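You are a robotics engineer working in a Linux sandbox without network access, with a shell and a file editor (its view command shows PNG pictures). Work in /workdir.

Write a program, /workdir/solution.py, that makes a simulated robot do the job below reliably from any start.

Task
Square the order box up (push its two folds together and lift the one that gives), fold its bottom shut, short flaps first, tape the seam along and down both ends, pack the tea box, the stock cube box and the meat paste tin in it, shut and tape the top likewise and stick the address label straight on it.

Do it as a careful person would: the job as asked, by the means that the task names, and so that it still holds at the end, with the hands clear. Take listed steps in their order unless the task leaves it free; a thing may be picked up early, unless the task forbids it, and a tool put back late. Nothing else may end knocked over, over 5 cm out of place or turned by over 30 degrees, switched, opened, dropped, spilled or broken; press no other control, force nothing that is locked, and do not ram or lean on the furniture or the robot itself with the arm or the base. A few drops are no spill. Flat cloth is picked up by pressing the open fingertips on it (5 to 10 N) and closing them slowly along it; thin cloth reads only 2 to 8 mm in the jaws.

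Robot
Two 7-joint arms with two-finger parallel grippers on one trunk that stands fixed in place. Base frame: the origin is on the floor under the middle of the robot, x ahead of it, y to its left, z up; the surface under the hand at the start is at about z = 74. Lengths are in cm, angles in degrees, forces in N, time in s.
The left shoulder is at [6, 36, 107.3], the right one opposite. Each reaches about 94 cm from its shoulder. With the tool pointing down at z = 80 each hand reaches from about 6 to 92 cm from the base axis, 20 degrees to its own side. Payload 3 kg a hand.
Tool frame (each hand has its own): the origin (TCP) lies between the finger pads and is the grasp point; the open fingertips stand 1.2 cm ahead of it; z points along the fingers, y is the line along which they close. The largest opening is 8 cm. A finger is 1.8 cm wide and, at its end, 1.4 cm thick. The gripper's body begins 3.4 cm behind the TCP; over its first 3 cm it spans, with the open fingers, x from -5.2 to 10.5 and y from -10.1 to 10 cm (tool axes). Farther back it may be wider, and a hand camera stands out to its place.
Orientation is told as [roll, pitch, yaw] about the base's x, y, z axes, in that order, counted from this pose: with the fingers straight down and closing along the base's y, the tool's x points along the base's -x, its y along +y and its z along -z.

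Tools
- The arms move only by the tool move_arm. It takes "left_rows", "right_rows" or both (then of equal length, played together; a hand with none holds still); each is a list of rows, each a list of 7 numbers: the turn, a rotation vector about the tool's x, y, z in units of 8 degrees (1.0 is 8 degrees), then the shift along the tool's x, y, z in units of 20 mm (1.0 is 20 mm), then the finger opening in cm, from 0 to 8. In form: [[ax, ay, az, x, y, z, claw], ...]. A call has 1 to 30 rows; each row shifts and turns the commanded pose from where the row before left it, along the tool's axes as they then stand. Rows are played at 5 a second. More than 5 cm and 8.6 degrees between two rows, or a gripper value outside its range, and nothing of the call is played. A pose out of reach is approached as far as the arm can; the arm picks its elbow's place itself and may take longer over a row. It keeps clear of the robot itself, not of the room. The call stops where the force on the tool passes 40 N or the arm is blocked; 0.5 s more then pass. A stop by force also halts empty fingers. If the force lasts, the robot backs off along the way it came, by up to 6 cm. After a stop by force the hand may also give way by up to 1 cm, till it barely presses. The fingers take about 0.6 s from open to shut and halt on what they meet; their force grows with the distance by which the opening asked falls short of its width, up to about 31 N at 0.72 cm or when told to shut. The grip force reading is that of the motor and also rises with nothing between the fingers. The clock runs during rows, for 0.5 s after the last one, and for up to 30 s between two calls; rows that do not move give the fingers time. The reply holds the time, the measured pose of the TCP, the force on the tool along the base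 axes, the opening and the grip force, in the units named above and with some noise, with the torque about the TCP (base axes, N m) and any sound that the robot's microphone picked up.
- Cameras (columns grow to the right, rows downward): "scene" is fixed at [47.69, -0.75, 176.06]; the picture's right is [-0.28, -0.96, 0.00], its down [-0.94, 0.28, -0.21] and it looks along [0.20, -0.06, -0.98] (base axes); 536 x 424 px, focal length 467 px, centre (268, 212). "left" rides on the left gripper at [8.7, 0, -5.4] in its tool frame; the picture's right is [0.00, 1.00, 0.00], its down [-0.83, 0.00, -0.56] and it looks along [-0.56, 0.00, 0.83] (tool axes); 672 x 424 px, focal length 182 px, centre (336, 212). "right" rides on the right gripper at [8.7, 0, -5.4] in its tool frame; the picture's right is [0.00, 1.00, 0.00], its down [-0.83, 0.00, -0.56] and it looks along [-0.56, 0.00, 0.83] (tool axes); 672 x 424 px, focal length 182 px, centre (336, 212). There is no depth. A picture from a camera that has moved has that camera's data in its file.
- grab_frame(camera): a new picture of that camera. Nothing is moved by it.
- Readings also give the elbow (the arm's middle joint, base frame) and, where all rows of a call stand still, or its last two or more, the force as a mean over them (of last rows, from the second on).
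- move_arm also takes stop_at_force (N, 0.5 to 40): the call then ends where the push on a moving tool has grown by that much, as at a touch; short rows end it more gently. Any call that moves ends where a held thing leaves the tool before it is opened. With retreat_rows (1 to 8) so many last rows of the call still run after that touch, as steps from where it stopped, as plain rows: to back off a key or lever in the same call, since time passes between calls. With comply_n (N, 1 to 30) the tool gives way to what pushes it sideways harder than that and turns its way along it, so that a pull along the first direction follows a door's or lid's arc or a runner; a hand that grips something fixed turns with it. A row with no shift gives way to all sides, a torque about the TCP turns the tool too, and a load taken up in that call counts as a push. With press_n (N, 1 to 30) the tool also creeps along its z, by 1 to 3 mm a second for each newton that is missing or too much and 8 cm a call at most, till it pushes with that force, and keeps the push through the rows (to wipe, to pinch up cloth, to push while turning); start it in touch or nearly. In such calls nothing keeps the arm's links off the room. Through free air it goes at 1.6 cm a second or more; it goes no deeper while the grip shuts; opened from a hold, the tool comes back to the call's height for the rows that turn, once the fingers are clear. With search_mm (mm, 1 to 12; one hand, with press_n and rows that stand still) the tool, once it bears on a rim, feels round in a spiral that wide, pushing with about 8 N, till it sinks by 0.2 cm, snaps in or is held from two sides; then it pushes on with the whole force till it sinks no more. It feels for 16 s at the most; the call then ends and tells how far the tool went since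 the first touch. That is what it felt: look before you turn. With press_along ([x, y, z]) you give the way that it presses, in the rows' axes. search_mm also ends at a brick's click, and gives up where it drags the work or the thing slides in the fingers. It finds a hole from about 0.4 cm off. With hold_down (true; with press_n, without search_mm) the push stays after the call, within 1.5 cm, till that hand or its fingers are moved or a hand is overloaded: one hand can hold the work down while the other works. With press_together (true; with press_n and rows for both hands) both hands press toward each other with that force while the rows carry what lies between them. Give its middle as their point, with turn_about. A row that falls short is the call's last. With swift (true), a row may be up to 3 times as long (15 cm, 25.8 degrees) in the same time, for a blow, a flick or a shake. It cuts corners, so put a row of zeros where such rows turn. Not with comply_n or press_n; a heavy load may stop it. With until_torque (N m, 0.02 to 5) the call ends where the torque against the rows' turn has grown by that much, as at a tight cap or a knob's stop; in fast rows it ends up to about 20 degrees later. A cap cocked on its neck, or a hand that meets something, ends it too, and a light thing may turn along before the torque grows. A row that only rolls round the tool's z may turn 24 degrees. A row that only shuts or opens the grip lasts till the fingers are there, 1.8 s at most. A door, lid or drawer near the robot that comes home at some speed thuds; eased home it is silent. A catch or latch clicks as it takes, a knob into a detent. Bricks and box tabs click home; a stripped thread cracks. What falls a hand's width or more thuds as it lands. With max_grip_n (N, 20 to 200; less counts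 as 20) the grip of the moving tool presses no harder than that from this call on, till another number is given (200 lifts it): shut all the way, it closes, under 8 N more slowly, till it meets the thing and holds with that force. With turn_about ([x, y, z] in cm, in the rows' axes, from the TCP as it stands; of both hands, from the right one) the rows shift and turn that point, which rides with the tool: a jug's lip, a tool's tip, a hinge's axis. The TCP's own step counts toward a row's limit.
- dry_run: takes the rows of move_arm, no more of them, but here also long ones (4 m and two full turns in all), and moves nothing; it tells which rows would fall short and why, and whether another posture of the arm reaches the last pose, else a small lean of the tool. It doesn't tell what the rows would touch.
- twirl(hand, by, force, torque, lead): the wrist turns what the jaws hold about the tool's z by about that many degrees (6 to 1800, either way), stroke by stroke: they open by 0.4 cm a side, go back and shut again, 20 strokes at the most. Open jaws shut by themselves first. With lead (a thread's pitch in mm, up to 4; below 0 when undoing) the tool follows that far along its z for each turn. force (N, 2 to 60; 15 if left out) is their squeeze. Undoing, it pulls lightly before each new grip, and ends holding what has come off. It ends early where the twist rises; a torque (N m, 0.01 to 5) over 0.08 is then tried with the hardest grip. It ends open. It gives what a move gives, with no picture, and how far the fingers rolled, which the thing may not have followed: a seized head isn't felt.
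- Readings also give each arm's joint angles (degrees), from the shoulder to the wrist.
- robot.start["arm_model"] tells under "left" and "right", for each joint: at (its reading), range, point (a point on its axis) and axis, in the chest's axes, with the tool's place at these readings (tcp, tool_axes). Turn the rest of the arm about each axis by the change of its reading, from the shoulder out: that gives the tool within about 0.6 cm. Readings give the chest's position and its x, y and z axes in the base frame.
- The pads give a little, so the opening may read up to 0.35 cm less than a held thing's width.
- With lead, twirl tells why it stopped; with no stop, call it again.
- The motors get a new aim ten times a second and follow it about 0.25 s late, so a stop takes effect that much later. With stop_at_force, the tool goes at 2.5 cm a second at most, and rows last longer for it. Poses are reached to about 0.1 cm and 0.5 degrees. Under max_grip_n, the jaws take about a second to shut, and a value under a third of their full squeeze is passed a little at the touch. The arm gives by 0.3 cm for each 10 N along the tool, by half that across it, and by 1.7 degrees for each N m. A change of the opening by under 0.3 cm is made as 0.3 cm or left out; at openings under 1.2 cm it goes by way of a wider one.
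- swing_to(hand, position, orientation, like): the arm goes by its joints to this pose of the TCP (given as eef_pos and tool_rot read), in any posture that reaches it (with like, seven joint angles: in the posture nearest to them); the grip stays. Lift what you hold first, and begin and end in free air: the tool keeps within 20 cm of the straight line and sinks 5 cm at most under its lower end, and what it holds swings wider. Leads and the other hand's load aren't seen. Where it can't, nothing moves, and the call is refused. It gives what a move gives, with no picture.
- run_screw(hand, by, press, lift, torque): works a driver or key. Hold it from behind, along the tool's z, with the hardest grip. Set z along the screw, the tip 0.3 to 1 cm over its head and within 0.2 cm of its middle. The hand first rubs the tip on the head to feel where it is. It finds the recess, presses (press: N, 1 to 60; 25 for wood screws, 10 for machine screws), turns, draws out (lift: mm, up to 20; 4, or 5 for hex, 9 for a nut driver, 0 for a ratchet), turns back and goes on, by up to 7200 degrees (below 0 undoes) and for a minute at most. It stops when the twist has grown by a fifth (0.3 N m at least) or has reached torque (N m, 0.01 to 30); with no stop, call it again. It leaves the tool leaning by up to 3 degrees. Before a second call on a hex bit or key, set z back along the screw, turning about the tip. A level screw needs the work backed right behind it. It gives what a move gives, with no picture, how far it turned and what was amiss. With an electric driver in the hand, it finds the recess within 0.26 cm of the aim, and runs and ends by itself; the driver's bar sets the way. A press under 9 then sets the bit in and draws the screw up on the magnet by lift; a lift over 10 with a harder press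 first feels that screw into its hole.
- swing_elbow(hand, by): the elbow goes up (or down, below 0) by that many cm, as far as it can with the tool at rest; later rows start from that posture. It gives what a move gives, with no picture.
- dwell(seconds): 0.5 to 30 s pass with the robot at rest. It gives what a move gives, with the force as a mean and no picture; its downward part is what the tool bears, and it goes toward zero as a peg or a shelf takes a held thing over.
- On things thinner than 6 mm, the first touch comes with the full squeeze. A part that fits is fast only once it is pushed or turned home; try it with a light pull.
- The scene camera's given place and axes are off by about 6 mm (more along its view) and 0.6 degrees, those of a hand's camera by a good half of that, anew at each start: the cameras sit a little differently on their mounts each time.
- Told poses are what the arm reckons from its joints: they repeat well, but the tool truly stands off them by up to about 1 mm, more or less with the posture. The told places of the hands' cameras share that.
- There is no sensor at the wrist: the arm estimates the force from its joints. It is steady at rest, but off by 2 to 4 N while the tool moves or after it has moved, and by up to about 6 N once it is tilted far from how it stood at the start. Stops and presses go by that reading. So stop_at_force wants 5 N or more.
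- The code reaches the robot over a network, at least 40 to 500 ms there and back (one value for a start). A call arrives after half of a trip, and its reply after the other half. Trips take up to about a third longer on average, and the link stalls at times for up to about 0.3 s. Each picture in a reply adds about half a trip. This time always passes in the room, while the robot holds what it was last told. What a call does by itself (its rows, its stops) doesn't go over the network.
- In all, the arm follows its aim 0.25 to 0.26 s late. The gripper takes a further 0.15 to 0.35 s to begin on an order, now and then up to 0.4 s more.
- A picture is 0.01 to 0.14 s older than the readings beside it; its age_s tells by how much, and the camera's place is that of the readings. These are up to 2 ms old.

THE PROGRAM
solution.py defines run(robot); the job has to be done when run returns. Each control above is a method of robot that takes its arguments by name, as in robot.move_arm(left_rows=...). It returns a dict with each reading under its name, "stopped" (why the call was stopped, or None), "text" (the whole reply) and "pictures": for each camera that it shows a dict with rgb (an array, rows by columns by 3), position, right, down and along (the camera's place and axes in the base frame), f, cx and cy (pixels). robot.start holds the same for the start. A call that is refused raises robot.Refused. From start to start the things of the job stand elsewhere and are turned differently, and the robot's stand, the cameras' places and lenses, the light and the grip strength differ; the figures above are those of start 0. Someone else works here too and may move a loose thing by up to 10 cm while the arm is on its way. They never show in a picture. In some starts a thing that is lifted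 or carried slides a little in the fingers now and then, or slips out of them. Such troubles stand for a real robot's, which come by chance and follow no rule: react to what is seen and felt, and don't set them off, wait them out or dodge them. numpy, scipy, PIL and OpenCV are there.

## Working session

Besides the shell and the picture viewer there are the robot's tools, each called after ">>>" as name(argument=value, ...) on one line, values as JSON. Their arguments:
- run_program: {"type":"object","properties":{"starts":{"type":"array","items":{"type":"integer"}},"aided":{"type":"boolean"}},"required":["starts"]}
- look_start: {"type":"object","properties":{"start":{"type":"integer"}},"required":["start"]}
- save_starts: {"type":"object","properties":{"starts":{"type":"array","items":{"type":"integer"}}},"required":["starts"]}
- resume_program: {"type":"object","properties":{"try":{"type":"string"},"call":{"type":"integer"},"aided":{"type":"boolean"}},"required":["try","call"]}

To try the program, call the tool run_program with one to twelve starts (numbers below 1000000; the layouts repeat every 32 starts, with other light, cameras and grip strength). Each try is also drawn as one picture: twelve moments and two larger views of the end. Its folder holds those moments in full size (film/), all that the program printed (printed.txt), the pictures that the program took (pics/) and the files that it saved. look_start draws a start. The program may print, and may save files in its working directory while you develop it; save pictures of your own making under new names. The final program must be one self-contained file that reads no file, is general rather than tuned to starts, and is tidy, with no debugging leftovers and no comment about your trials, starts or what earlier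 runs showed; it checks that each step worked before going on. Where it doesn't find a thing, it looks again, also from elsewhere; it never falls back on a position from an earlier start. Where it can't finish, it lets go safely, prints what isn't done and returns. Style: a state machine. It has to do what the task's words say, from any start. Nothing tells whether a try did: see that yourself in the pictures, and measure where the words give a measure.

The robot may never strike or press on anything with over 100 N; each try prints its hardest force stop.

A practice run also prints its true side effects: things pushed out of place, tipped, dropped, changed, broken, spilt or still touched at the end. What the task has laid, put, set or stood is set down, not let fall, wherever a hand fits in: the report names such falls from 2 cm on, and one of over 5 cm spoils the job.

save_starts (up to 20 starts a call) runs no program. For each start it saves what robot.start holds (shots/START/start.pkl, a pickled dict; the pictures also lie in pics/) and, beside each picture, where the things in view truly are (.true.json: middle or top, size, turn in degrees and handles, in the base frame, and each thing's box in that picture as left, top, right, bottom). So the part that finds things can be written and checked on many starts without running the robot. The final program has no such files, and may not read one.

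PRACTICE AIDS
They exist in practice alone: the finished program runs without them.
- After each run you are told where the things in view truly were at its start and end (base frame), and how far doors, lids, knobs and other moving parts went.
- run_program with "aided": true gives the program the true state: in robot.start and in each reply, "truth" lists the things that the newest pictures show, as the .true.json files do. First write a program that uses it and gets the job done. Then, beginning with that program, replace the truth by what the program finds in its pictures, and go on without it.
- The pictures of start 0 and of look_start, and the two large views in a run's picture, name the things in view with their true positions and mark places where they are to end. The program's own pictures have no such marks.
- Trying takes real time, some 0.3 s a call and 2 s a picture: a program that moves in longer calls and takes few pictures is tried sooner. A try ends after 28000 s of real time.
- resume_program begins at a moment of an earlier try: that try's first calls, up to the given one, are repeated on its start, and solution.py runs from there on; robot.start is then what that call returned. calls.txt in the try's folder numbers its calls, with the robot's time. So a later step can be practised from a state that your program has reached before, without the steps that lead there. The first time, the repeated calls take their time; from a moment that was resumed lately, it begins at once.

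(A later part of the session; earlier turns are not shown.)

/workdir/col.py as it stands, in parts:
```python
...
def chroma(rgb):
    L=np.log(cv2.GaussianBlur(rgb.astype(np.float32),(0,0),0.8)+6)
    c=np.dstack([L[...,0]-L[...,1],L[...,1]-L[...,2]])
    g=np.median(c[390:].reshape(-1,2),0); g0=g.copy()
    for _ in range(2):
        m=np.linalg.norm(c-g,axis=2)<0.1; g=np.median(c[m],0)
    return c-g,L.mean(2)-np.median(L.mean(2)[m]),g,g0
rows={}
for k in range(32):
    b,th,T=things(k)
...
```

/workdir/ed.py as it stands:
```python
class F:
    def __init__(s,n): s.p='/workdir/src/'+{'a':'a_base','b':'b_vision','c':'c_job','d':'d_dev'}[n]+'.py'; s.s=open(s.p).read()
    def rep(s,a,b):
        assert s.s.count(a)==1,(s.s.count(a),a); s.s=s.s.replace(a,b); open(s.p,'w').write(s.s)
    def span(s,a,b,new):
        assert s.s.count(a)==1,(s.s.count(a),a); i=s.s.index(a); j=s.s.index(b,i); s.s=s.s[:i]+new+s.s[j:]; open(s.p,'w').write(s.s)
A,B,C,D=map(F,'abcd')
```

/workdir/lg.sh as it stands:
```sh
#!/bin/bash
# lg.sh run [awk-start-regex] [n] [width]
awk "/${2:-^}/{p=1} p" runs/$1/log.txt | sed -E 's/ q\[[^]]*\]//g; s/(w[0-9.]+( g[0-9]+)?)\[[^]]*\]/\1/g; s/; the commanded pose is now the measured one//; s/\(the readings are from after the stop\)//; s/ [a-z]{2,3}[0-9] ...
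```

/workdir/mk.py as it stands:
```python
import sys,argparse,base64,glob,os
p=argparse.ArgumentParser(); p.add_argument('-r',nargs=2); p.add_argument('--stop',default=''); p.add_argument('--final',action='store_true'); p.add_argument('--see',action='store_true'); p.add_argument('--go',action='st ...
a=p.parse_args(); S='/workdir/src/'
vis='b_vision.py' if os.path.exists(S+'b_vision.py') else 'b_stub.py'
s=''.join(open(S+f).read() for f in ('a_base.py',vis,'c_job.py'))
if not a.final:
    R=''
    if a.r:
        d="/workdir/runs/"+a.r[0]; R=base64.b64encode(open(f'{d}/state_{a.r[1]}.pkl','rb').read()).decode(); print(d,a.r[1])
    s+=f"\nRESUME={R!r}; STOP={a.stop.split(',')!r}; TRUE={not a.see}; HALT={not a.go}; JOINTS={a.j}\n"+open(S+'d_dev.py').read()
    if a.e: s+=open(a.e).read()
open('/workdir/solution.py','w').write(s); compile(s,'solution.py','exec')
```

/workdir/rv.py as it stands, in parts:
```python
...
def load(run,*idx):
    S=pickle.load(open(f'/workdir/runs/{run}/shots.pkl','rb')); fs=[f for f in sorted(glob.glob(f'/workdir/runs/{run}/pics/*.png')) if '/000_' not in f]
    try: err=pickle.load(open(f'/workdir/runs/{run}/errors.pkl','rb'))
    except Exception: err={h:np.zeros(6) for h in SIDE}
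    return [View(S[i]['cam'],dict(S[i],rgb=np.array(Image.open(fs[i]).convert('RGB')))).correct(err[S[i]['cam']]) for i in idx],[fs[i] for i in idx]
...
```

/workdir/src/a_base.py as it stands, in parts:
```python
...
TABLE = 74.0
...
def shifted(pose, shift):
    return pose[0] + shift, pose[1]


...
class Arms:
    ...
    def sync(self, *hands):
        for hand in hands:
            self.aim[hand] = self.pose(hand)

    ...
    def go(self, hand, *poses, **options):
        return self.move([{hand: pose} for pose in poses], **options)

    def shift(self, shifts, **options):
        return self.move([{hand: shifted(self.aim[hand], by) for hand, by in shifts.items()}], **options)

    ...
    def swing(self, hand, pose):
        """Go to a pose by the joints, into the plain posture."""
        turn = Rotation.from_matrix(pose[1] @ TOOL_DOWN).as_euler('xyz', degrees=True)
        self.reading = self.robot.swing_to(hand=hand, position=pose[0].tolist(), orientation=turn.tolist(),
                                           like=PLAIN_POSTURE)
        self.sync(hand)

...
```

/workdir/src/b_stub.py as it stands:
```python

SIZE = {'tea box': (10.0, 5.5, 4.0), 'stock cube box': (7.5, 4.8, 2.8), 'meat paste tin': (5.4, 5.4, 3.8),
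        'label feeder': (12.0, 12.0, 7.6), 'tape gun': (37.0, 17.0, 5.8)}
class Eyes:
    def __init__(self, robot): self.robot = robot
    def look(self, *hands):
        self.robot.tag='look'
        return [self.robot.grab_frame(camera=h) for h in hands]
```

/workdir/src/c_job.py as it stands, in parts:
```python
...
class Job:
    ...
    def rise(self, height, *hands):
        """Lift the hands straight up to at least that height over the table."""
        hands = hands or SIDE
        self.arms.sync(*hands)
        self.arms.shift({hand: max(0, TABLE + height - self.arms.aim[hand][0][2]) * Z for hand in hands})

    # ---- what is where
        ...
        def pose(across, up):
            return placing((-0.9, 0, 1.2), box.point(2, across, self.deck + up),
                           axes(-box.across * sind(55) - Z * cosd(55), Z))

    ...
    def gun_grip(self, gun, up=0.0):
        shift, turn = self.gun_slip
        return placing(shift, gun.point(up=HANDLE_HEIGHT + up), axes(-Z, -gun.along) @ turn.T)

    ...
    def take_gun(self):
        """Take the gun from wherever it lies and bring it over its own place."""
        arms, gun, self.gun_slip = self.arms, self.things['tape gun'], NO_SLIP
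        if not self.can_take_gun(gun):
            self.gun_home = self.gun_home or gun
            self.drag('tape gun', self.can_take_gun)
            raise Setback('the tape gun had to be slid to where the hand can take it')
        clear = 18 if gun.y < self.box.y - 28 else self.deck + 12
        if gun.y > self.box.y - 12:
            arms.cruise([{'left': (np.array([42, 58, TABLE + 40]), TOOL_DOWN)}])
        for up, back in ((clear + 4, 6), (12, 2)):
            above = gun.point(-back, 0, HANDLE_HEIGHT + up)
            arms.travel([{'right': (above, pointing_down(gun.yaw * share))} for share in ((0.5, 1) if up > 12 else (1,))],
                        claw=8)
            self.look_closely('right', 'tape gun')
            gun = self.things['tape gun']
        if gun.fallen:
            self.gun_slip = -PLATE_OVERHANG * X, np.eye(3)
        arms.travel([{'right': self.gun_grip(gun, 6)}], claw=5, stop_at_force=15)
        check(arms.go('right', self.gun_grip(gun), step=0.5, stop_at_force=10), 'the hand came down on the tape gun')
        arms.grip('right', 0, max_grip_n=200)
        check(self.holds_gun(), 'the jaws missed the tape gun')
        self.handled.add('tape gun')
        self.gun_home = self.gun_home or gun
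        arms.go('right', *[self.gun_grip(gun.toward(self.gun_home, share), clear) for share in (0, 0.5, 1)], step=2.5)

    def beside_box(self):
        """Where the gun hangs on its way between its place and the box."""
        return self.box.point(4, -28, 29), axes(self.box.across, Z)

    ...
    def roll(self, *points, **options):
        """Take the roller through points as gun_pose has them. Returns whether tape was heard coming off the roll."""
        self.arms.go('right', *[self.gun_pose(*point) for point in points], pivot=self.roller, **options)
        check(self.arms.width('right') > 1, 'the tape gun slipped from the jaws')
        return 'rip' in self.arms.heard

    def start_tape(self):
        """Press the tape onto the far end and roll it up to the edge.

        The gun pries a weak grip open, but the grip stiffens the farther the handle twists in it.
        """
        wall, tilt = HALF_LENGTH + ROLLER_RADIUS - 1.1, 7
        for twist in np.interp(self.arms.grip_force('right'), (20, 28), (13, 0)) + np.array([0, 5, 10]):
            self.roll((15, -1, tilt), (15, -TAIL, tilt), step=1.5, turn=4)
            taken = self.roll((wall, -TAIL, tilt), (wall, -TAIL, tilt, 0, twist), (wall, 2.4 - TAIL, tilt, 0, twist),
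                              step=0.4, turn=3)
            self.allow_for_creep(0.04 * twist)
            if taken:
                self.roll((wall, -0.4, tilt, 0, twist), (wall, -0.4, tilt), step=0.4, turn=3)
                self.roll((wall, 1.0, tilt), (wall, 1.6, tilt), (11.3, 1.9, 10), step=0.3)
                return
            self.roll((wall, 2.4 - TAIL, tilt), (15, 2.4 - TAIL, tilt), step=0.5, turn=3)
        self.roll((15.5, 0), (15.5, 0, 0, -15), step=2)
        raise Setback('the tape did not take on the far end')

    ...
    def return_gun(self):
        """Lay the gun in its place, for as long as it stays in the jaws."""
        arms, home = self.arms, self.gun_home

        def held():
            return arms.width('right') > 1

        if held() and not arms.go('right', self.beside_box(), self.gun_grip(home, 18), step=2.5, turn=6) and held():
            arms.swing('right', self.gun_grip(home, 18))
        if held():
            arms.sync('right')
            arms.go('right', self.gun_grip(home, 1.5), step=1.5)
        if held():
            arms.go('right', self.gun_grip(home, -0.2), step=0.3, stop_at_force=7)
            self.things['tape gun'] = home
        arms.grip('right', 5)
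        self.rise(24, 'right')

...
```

```bash
cd /workdir; grep -n "passed its" runs/094_start64/log.txt runs/091_start*/log.txt | cut -c1-140; ./lg.sh 094_start64 "^461 " 12; python - <<'E'
from ed import *
C.rep("""        if held() and not arms.go('right', self.beside_box(), self.gun_grip(home, 18), step=2.5, turn=6) and held():
""","""        way = [self.beside_box(), self.gun_grip(home, 18)]
        if held() and (arms.pose('right')[0] - self.box.centre) @ self.box.across > -15:
            self.rise(self.deck + 29, 'right')
            way[0] = shifted(way[0], self.deck * Z)
        if held() and not arms.go('right', *way, step=2.5, turn=6) and held():
""")
C.rep("            arms.swing('right', self.gun_grip(home, 18))\n","            arms.swing('right', way[-1])\n")
C.rep("        self.roll((15.5, 0), (15.5, 0, 0, -15), step=2)\n","")
E
python mk.py -r 091_start85 153 --see --go -j --stop turn_upright
```

```text
runs/091_start64/log.txt:231:242 t418 r[58.6,-38.4,4.3] F[0,-4,-1] w5.45[0.2,-16.4,19.9] q[-17,28,15,138,17,-1,-41] stopped in row 2 (right 
runs/091_start64/log.txt:406:418 t739 r[71.2,-22.6,11.7] F[1,-4,2] w5.50[0.5,-0.1,20.5] q[10,36,2,100,-1,44,-8] stopped in row 2 (right hand
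runs/091_start64/log.txt:407:SETBACK stopped in row 2 (right hand): the force on the tool passed its limit at 40 N (the readings are from af
runs/091_start64/log.txt:418:429 t754 r[71.5,-22.7,11.5] F[-2,-2,7] w4.96[1.4,-1.5,21.0] q[7,36,5,101,-2,42,-9] stopped in row 2 (right hand
runs/091_start64/log.txt:419:SETBACK stopped in row 2 (right hand): the force on the tool passed its limit at 49 N (the readings are from af
runs/091_start64/log.txt:430:440 t767 r[71.5,-22.3,11.4] F[1,-4,6] w4.93[1.2,-1.6,21.5] q[5,36,7,101,-4,42,-8] stopped in row 2 (right hand)
runs/091_start64/log.txt:431:SETBACK stopped in row 2 (right hand): the force on the tool passed its limit at 44 N (the readings are from af
runs/091_start76/log.txt:227:239 t446 l[50.2,10.4,5.6] F[-1,-1,0] w0.98[-10.0,0.0,62.0] q[14,24,12,139,-30,8,115] stopped in row 1 (left han
461 t861 r[68.0,-58.0,2.4] F[0,-2,-2] w2.20 g35  
462 t862 r[68.0,-58.0,2.3] F[0,-3,1] w5.00  
463 t864 r[68.0,-58.0,24.0] F[0,-3,1] w5.00  
== tidy_gun call 463 t864
464 t866 l[48.9,13.9,39.0] F[1,-4,-1] w8.00 r[49.0,-30.2,39.1] F[1,-3,-1] w8.00  
   THING p13 tape gun [68.0,-58.1,12.3] [0.99,0.98][0.92,0.62] err[0.1,-0.1,0.3] ([70.7, -55.6, 76.9], 12.0, 0)
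== take_label call 466 t866
END ([55.6, -16.5, 79.2], 156.0, 90)
/workdir/runs/091_start85 153
```

>>> resume_program(try="091_start85", call=153, aided=true)

```text
start 85: the program ran to its end; ended at 596 s after 161 calls; force stops 0; side effects: order tin on the floor; picture: runs/095_start85/film.png
truly, at the start (base frame, cm): order box middle [68.5, 4.5, 74.2], turned -90.0 degrees; tea box middle [59.8, 36.5, 76.0], turned -26.0 degrees; order box inside top [64.0, 4.5, 82.8], turned -90.0 degrees; stock cube box middle [64.4, -29.2, 75.4], turned 14.0 degrees; meat paste tin middle [53.5, -30.8, 75.9], turned 51.0 degrees; address label middle [74.5, 33.0, 81.5], turned -90.0 degrees; label feeder middle [77.1, 33.0, 77.7], turned -90.0 degrees; order box left bottom flap middle [59.5, 8.0, 74.9], turned to 0.0 degrees (shut 90.0, open 0.0); order box back bottom flap middle [59.1, -12.5, 75.2], turned to 0.0 degrees (shut 90.0, open 0.0); order box left wall middle [68.5, 8.0, 74.9], turned to 2.0 degrees (shut 90.0, open 0.0); order box back wall middle [68.5, -12.5, 75.2], turned to 178.0 degrees (shut 90.0, open 0.0); order box front bottom flap middle [59.1, 4.5, 74.2], turned to 0.0 degrees (shut 90.0, open 0.0); red tape gun middle [71.9, -45.1, 76.9], turned 10.0 degrees; order box left top flap middle [77.5, 8.0, 74.9], turned to 0.0 degrees (shut 90.0, open 0.0); order box back top flap middle [77.9, -12.5, 75.2], turned to 0.0 degrees (shut 90.0, open 0.0); order box front top flap middle [77.9, 4.5, 74.2], turned to 0.0 degrees (shut 90.0, open 0.0)
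truly, at the end (base frame, cm): tea box middle [60.7, 38.6, 76.0], turned -6.0 degrees; stock cube box middle [49.9, -41.7, 75.4], turned -79.0 degrees; address label middle [74.5, 33.0, 81.5], turned -90.0 degrees
truly, parts that move: order box left bottom flap turns from 90 (shut) to 0 (open) degrees: 0 at the start, 0 to 156 on the way, 91.1 at the end; order box back bottom flap turns from 90 (shut) to 0 (open) degrees: 0 at the start, 0 to 90.1 on the way, 47.3 at the end; order box left wall turns from 90 (shut) to 0 (open) degrees: 2 at the start, 2 to 132.6 on the way, 87.7 at the end; order box back wall turns from 90 (shut) to 0 (open) degrees: 178 at the start, 47.4 to 178 on the way, 92.3 at the end; order box front bottom flap turns from 90 (shut) to 0 (open) degrees: 0 at the start, 0 to 90.4 on the way, 45.2 at the end; order box left top flap turns from 90 (shut) to 0 (open) degrees: 0 at the start, 0 to 0 on the way, 0 at the end; order box back top flap turns from 90 (shut) to 0 (open) degrees: 0 at the start, -0.3 to 0.8 on the way, 0.3 at the end; order box front top flap turns from 90 (shut) to 0 (open) degrees: 0 at the start, -0.4 to 3 on the way, 2.2 at the end
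tape: the long flaps could not be held down
tape: the box is not to be seen
tape: the box is not to be seen
tape: the box is not to be seen
tape: the box is not to be seen
tape: the box is not to be seen
tape: the box is not to be seen
Not done: tape the bottom, pack the goods, fold the top shut, tape the top, stick the label on, put the tape gun back
```

```bash
cd /workdir; ./lg.sh 095_start85 "THING p6" 60 140; grep -n "^242 \|^241 \|^240 \|^239 " runs/091_start64/log.txt | cut -c1-150;  grep -n "^23[4-9] \|^24[01] " runs/091_start76/log.txt | cut -c1-150
```

```text
   THING p6 tape gun [47.4,21.3,36.1,1.0] [0.4,0.22][0.92,0.23] err[-0.4,-0.0,1.1] ([51.4, 22.0, 76.7], 35.0, 174)
166 t299 l[49.1,16.5,38.9] F[0,-1,2] w7.99 r[49.0,-27.4,39.0] F[-1,2,-1] w7.99  
   things tea[0.94,0.77]err[0.1,-0.1,-0.2] MOVED 2.3 stock[0.0,0.83]err[-0.1,0.1,-3.0] meat[0.55,1.0]err[0.1,0.0,-0.0] tape[0.91,0.16]err[-0
   BOX p8 long flaps ajar -> long flaps ajar[62.1,-5.4,-11.7] [0.5,0.86][0.32,0.63][0.62,0.35] err[0.2,0.3,0.4] ([59.7, -14.1, 87.6], -12.0,
169 t305 l[41.8,58.1,40.4] F[0,0,2] w7.99  
170 t308 r[42.8,17.8,37.7] F[-2,3,1] w7.99  
171 t309 r[42.5,17.8,37.7] F[-2,4,0] w7.99  
   THING p10 tape gun [47.6,21.7,35.3,1.0] [0.92] err[0.0,0.1,0.3] ([51.4, 22.0, 76.7], 35.0, 174)
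173 t312 r[45.9,20.5,14.9] F[1,2,1] w7.99  
   THING p11 tape gun [47.7,21.7,34.8,1.0] [0.93] err[0.0,0.1,-0.2] ([51.4, 22.0, 76.7], 35.0, 174)
175 t315 r[45.7,20.3,8.9] F[2,3,0] w4.99  
176 t318 r[45.8,20.3,2.9] F[-2,3,-1] w4.99  
177 t320 r[45.8,20.3,2.8] F[0,1,-1] w2.21 g26  
178 t326 r[57.4,-18.3,33.7] F[0,3,-1] w2.21 g26  
179 t330 r[66.2,-47.8,33.7] F[0,3,-5] w2.21 g26  
180 t335 r[60.3,-33.7,29.0] F[-6,4,-8] w2.21 g26  heard: thud, thud, thud
181 t340 l[69.4,29.5,24.6] F[1,2,0] w1.06  
182 t342 r[60.3,-33.7,47.9] F[-5,1,-8] w2.21 g26  
183 t348 r[66.0,13.3,36.2] F[-4,3,-7] w2.21 g26  
184 t349 l[67.9,22.7,24.6] F[1,3,-2] w1.03  
185 t352 l[66.7,17.1,24.5] F[2,5,-5] w1.06  
186 t356 l[70.6,35.6,36.1] F[0,0,1] w1.06  
187 t360 l[66.0,13.1,49.5] F[-1,1,0] w5.95  
188 t363 l[66.0,13.2,43.5] F[0,-1,1] w5.95  
189 t365 l[66.0,13.2,43.5] F[-3,0,0] w2.21 g26  
190 t367 r[66.0,13.3,36.2] F[-7,3,-5] w6.00  
191 t369 r[63.0,-0.4,36.2] F[-5,5,-5] w6.00  
192 t376 l[66.0,13.2,43.6] F[0,-1,-1] w2.21 g26  
193 t378 l[66.0,13.2,43.6] F[0,-1,0] w2.21 g26  
194 t381 r[66.0,13.2,33.8] F[-6,1,-3] w6.00  
195 t383 r[66.0,13.3,33.8] F[-6,3,-4] w2.21 g26  
196 t385 l[66.0,13.2,43.5] F[0,0,-1] w6.00  
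197 t388 l[68.8,26.9,47.2] F[-2,0,0] w6.00  
198 t391 l[70.6,35.7,36.0] F[-1,-1,0] w6.00  
199 t395 r[81.3,-9.4,47.7] F[-5,2,-11] w2.21 g26  
200 t397 r[81.5,-9.5,34.3] F[-5,1,-8] w2.21 g26  
201 t399 l[56.9,-0.2,48.0] F[-1,0,1] w6.00  
   SLIP p12 ('[-0.5,0.0,-0.9]', np.float64(2.3)) [0.76] true [-0.2,0.0,-0.9] 2.3
203 t401 l[54.0,-3.7,30.2] F[-1,0,1] w7.99  
204 t404 l[54.1,-3.7,20.0] F[-2,-1,0] w7.99  
205 t405 l[54.1,-3.7,19.7] F[-2,1,0] w7.99  
206 t406 l[54.2,-3.7,19.4] F[-2,-1,2] w7.99  
207 t407 l[54.2,-3.6,19.1] F[-1,-1,1] w7.99  
208 t408 l[54.2,-3.6,18.8] F[0,1,2] w7.99  
209 t409 l[54.2,-3.6,18.5] F[-1,0,1] w7.99  
210 t410 l[54.1,-3.7,18.2] F[-1,0,1] w7.99  
211 t410 l[54.1,-3.7,17.9] F[-1,-2,1] w7.99  
212 t411 l[54.1,-3.7,17.6] F[-1,0,1] w7.99  
213 t412 l[54.2,-3.7,17.3] F[-1,0,2] w7.99  
214 t413 l[54.2,-3.7,17.0] F[0,0,1] w7.99  
215 t415 r[81.5,-9.4,47.8] F[-6,3,-10] w2.21 g26  
216 t421 r[66.3,-43.7,27.1] F[-1,3,-6] w2.21 g26  
217 t423 r[68.6,-47.3,19.8] F[0,2,-3] w2.21 g26  
218 t426 r[68.5,-47.4,3.5] F[-1,2,-4] w2.21 g26  
219 t428 r[68.5,-47.4,2.0] F[-3,1,-4] w2.21 g26 TOUCH 
220 t430 r[68.4,-47.4,2.0] F[-2,0,0] w4.99  
221 t432 r[68.5,-47.4,24.0] F[0,2,1] w4.99  
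SETBACK the long flaps could not be held down
222 t434 l[54.2,-3.6,17.0] F[-1,0,0] w7.99  
223 t435 r[68.5,-47.4,23.9] F[0,1,0] w6.50  
228:239 t413 r[58.6,-38.3,7.3] F[2,-4,-1] w7.97[0.0,-16.2,19.9] q[-16,23,14,140,17,3,-40]  
229:240 t415 r[58.6,-38.3,3.3] F[-1,-4,1] w7.97[0.0,-16.2,20.0] q[-16,30,15,138,17,-2,-41]  
230:241 t417 r[58.6,-38.4,3.3] F[-1,-3,1] w5.33 g17[0.1,-16.1,19.9] q[-16,30,15,138,17,-2,-41]  
231:242 t418 r[58.6,-38.4,4.3] F[0,-4,-1] w5.45[0.2,-16.4,19.9] q[-17,28,15,138,17,-1,-41] stopped in row 2 (right hand): the force on the tool passed
222:234 t438 l[52.0,10.4,27.2] F[-1,1,-1] w0.98[-9.9,-0.1,62.0] q[-46,-14,75,134,20,41,77]  
223:235 swing left [-39, -10, 68, 135, 14, 39, 81]
224:236 t442 l[51.9,10.4,7.1] F[0,0,-1] w0.98[-10.0,0.1,62.0] q[3,25,21,136,-36,13,118]  
225:237 t444 l[52.0,10.3,5.6] F[-1,0,0] w0.98[-10.0,0.0,62.0] q[12,26,13,136,-29,10,113] TOUCH 
226:238 t445 l[50.2,10.3,5.5] F[3,1,7] w0.94[-10.2,-0.1,62.0] q[14,25,11,139,-30,8,115]  
227:239 t446 l[50.2,10.4,5.6] F[-1,-1,0] w0.98[-10.0,0.0,62.0] q[14,24,12,139,-30,8,115] stopped in row 1 (left hand): the force on the tool passed it
229:240 t448 l[49.0,9.2,39.0] F[0,1,-2] w7.96[0.3,-19.8,-0.3] q[17,-18,17,134,-8,47,38] r[49.0,-34.6,39.0] F[1,-1,-1] w7.96[0.0,-20.3,0.2] q[-9,-34,10
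```

View /workdir/runs/095_start85/film.png

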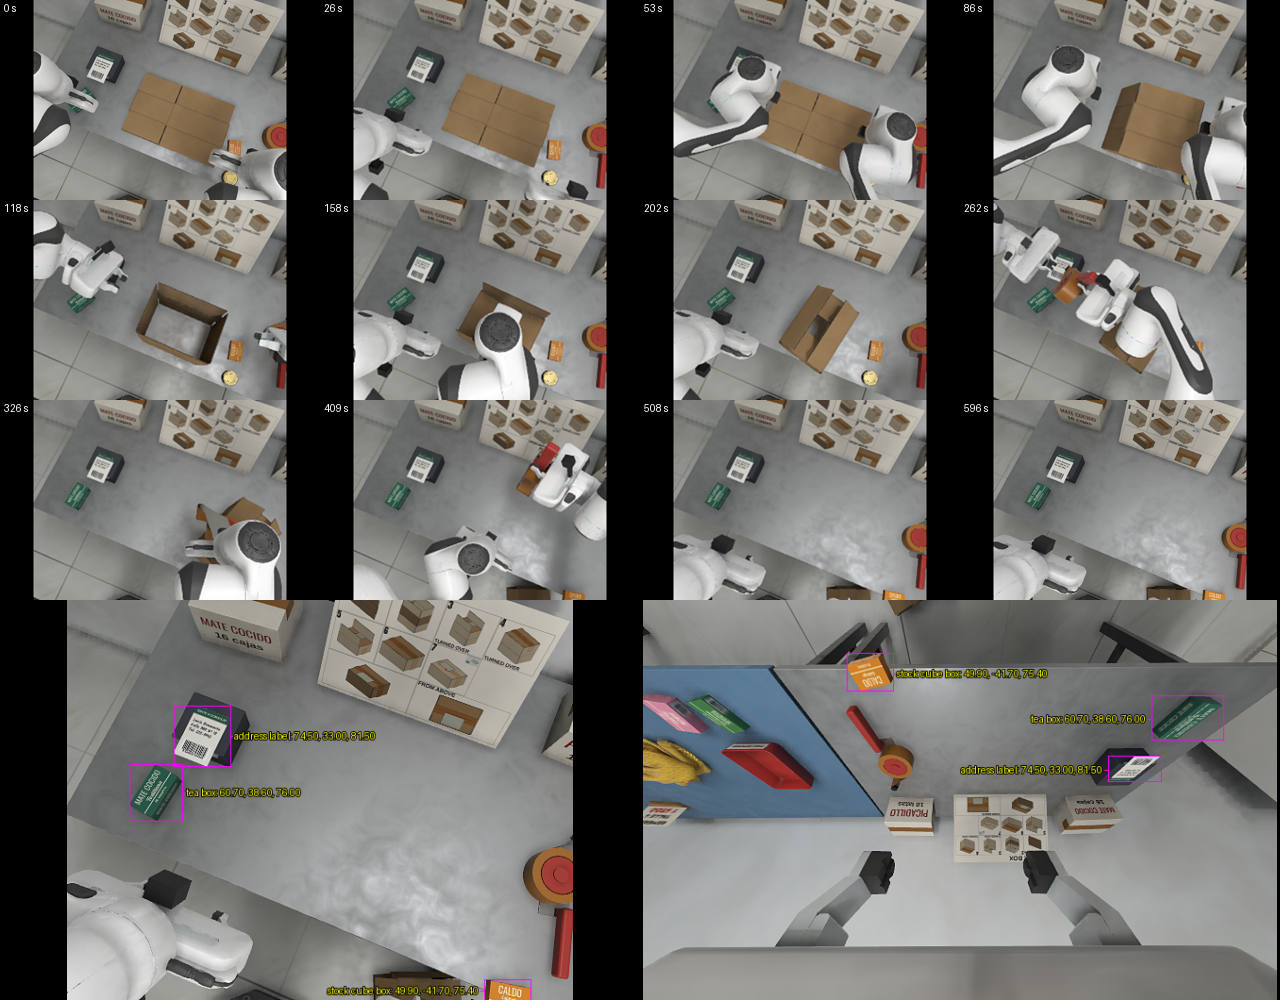

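```bash
cd /workdir; python - <<'E'
import pickle,glob
s=pickle.load(open(sorted(glob.glob('shots/*/start.pkl'))[0],'rb'))
m=s['arm_model']['right']; print({k:(v if k!='joints' else [(j['at'],j['range']) for j in v]) for k,v in m.items()} if isinstance(m,dict) else m)
E
sed -n '231,236p' runs/091_start64/log.txt | cut -c1-330; sed -n '227p' runs/091_start76/log.txt | cut -c1-330; ./lg.sh 091_start76 "== pack call 22" 34 150 | tail -24
```

```text
{'at': [4.56, -12.27, 4.56, 129.78, 1.11, 62.48, 8.49], 'range': [[-164.0, 164.0], [-99.0, 99.0], [-164.0, 164.0], [6.0, 174.0], [-164.0, 164.0], [-33.0, 179.0], [-209.0, 119.0]], 'point': [[6.0, -36.0, 0.0], [6.0, -36.0, 0.0], [-0.69, -36.53, 30.88], [7.26, -35.24, 32.63], [44.69, -29.48, 22.18], [44.69, -29.48, 22.18], [53.39, -28.18, 11.48]], 'axis': [[0.0, 0.0, 1.0], [-0.0796, 0.9968, 0.0], [-0.2118, -0.0169, 0.9772], [-0.1567, 0.9875, -0.0169], [0.8769, 0.1313, -0.4624], [-0.1479, 0.989, 0.0004], [-0.0004, 0.0003, -1.0]], 'slides': [False, False, False, False, False, False, False], 'tcp': [53.38, -28.17, 1.48], 'tool_axes': [[-1.0, -0.0001, 0.0004], [-0.0001, 1.0, 0.0003], [-0.0004, 0.0003, -1.0]]}
242 t418 r[58.6,-38.4,4.3] F[0,-4,-1] w5.45[0.2,-16.4,19.9] q[-17,28,15,138,17,-1,-41] stopped in row 2 (right hand): the force on the tool passed its limit at 40 N (the readings are from after the stop); the commanded pose is now the measured one 
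243 t423 r[62.2,-4.7,24.9] F[0,-3,1] w0.00 g28[-0.1,-15.6,103.5] q[1,22,28,107,7,51,-82]  
244 t424 r[62.2,-4.7,25.0] F[-1,-3,3] w0.00 g28[-0.1,-15.7,103.4] q[1,21,28,107,7,51,-81]  
SETBACK the meat paste tin slipped from the jaws
245 t425 l[49.0,12.7,39.0] F[0,-2,-1] w8.00[0.0,-20.0,-0.3] q[-24,-34,50,137,23,49,12]  
246 t426 r[62.2,-4.7,25.0] F[-1,-3,2] w1.50[-0.1,-15.7,103.9] q[1,22,28,106,7,51,-82]  
239 t446 l[50.2,10.4,5.6] F[-1,-1,0] w0.98[-10.0,0.0,62.0] q[14,24,12,139,-30,8,115] stopped in row 1 (left hand): the force on the tool passed its limit at 40 N (the readings are from after the stop); the commanded pose is now the measured one 
238 t445 l[50.2,10.3,5.5] F[3,1,7] w0.94  
239 t446 l[50.2,10.4,5.6] F[-1,-1,0] w0.98 stopped in row 1 (left hand): the force on the tool passed its limit at 40 N  
== pack call 239 t446
240 t448 l[49.0,9.2,39.0] F[0,1,-2] w7.96 r[49.0,-34.6,39.0] F[1,-1,-1] w7.96  
   things tea[1.0,0.58]err[-0.1,-0.0,0.4] MOVED 1.8 tape[0.99,0.98]err[0.2,-0.2,-0.6] label[0.91,0.5]err[0.1,0.4,89.9]
   BOX p68 open -> open[63.3,-12.6,10.7] [0.93,0.95] err[0.3,-0.1,0.1] ([64.9, -21.0, 79.2], -169.0, 90)
243 t451 l[48.9,9.4,39.0] F[0,0,-1] w7.96 r[49.0,-34.6,39.0] F[1,0,-3] w7.96  
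   THING p70 tea box [53.4,9.9,9.4] [1.0,0.58] err[-0.1,-0.1,0.4] ([53.3, 9.8, 76.0], -171.0, 0)
246 t453 l[53.0,9.8,23.7] F[0,1,0] w7.96  
247 swing left [16, 5, 13, 127, -2, 48, 40]
248 t456 l[53.0,9.8,14.8] F[-1,0,-1] w7.96  
   THING p72 tea box [53.4,9.8,9.0] [1.0] err[-0.1,0.0,-0.0] ([53.3, 9.8, 76.0], -171.0, 0)
250 t457 l[53.0,9.8,7.6] F[0,1,-1] w7.96  
251 t459 l[53.0,9.8,3.6] F[0,1,-1] w7.96  
252 t462 l[53.0,9.8,3.6] F[0,1,-1] w5.30 g19  
253 t464 l[53.0,9.8,11.6] F[0,0,-1] w5.28 g18  
254 t468 l[64.9,-15.0,25.1] F[-1,2,-1] w5.28 g18  
255 t474 l[65.1,-14.9,10.1] F[-1,1,-2] w5.28 g18  
256 t476 l[65.3,-15.0,9.3] F[-1,0,-1] w5.28 g18  
257 t478 l[65.8,-14.8,6.5] F[0,1,-2] w5.28 g18  
258 t480 l[65.4,-14.9,5.3] F[0,0,-1] w5.28 g18  
259 t481 l[65.4,-14.9,5.3] F[0,1,0] w6.40  
260 t485 l[64.8,-15.1,24.9] F[-1,0,-2] w6.40  
   THING p73 tea box [65.7,-15.1,100.0] [0.54] err[0.1,0.0,-1.0] ([65.7, -15.2, 76.6], 101.0, 5)
```

```bash
cd /workdir; python - <<'E'
from ed import *
C.rep("""        clear = 18 if gun.y < self.box.y - 28 else self.deck + 12
""","""        # From any other side than the right it has to pass over the flaps, and its nose may droop.
        approach, lift = (22, 18) if gun.y < self.box.y - 22 else (self.deck + 12, self.deck + 21)
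""")
C.rep("for up, back in ((clear + 4, 6), (12, 2)):","for up, back in ((approach, 6), (12, 2)):")
C.rep("share), clear) for share","share), lift) for share")
C.rep("""        self.arms.sync(*hands)
        self.arms.shift({hand: max(0, TABLE + height - self.arms.aim[hand][0][2]) * Z for hand in hands})
""","""        for _ in range(2):
            self.arms.sync(*hands)
            if self.arms.shift({hand: max(0, TABLE + height - self.arms.aim[hand][0][2]) * Z for hand in hands}):
                break
""")
E
python mk.py -r 091_start85 153 --see --go -j --stop turn_upright
```

```text
/workdir/runs/091_start85 153
```

>>> resume_program(try="091_start85", call=153, aided=true)

```text
start 85: the program ran to its end; ended at 517 s after 107 calls; force stops 0; side effects: none; picture: runs/096_start85/film.png
truly, at the start (base frame, cm): order box middle [68.5, 4.5, 74.2], turned -90.0 degrees; tea box middle [59.8, 36.5, 76.0], turned -26.0 degrees; order box inside top [64.0, 4.5, 82.8], turned -90.0 degrees; stock cube box middle [64.4, -29.2, 75.4], turned 14.0 degrees; meat paste tin middle [53.5, -30.8, 75.9], turned 51.0 degrees; address label middle [74.5, 33.0, 81.5], turned -90.0 degrees; label feeder middle [77.1, 33.0, 77.7], turned -90.0 degrees; order box left bottom flap middle [59.5, 8.0, 74.9], turned to 0.0 degrees (shut 90.0, open 0.0); order box back bottom flap middle [59.1, -12.5, 75.2], turned to 0.0 degrees (shut 90.0, open 0.0); order box left wall middle [68.5, 8.0, 74.9], turned to 2.0 degrees (shut 90.0, open 0.0); order box back wall middle [68.5, -12.5, 75.2], turned to 178.0 degrees (shut 90.0, open 0.0); order box front bottom flap middle [59.1, 4.5, 74.2], turned to 0.0 degrees (shut 90.0, open 0.0); red tape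 gun middle [71.9, -45.1, 76.9], turned 10.0 degrees; order box left top flap middle [77.5, 8.0, 74.9], turned to 0.0 degrees (shut 90.0, open 0.0); order box back top flap middle [77.9, -12.5, 75.2], turned to 0.0 degrees (shut 90.0, open 0.0); order box front top flap middle [77.9, 4.5, 74.2], turned to 0.0 degrees (shut 90.0, open 0.0)
truly, at the end (base frame, cm): order box middle [60.3, -14.5, 87.6], turned -10.0 degrees; tea box middle [60.7, 38.6, 76.0], turned -6.0 degrees; order box inside top [61.8, -5.9, 92.1], turned -10.0 degrees; stock cube box middle [64.2, -29.9, 75.4], turned 10.0 degrees; meat paste tin middle [53.5, -30.8, 75.9], turned 51.0 degrees; address label middle [74.5, 33.0, 81.5], turned -90.0 degrees; order box front bottom flap middle [61.0, -10.2, 92.7], turned to 90.3 degrees (shut 90.0, open 0.0); order box left bottom flap middle [54.4, -4.7, 92.2], turned to 91.1 degrees (shut 90.0, open 0.0); order box back bottom flap middle [63.2, -1.7, 92.7], turned to 90.4 degrees (shut 90.0, open 0.0); order box left wall middle [50.1, -3.8, 87.6], turned to 87.7 degrees (shut 90.0, open 0.0); order box back wall middle [64.0, 2.5, 87.6], turned to 92.3 degrees (shut 90.0, open 0.0); order box right bottom flap middle [69.9, -7.2, 91.9], turned to 95.6 degrees (shut 90.0, open 0.0); order box front top flap middle [60.3, -14.4, 78.3], turned to 0.7 degrees (shut 90.0, open 0.0); order box left top flap middle [50.1, -3.8, 78.7], turned to 0.0 degrees (shut 90.0, open 0.0); order box back top flap middle [64.0, 2.5, 78.3], turned to 0.6 degrees (shut 90.0, open 0.0); order box right wall middle [74.1, -8.1, 87.6], turned to 87.7 degrees (shut 90.0, open 0.0)
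truly, parts that move: order box left bottom flap turns from 90 (shut) to 0 (open) degrees: 0 at the start, 0 to 96.6 on the way, 91.1 at the end; order box back bottom flap turns from 90 (shut) to 0 (open) degrees: 0 at the start, 0 to 90.4 on the way, 90.4 at the end; order box left wall turns from 90 (shut) to 0 (open) degrees: 2 at the start, 2 to 87.7 on the way, 87.7 at the end; order box back wall turns from 90 (shut) to 0 (open) degrees: 178 at the start, 92.3 to 178 on the way, 92.3 at the end; order box front bottom flap turns from 90 (shut) to 0 (open) degrees: 0 at the start, 0 to 90.4 on the way, 90.3 at the end; order box left top flap turns from 90 (shut) to 0 (open) degrees: 0 at the start, 0 to 0 on the way, 0 at the end; order box back top flap turns from 90 (shut) to 0 (open) degrees: 0 at the start, 0 to 0.8 on the way, 0.6 at the end; order box front top flap turns from 90 (shut) to 0 (open) degrees: 0 at the start, 0 to 1.1 on the way, 0.7 at the end
```

```bash
cd /workdir; python mk.py --see --go -j
```

```text
(no output)
```

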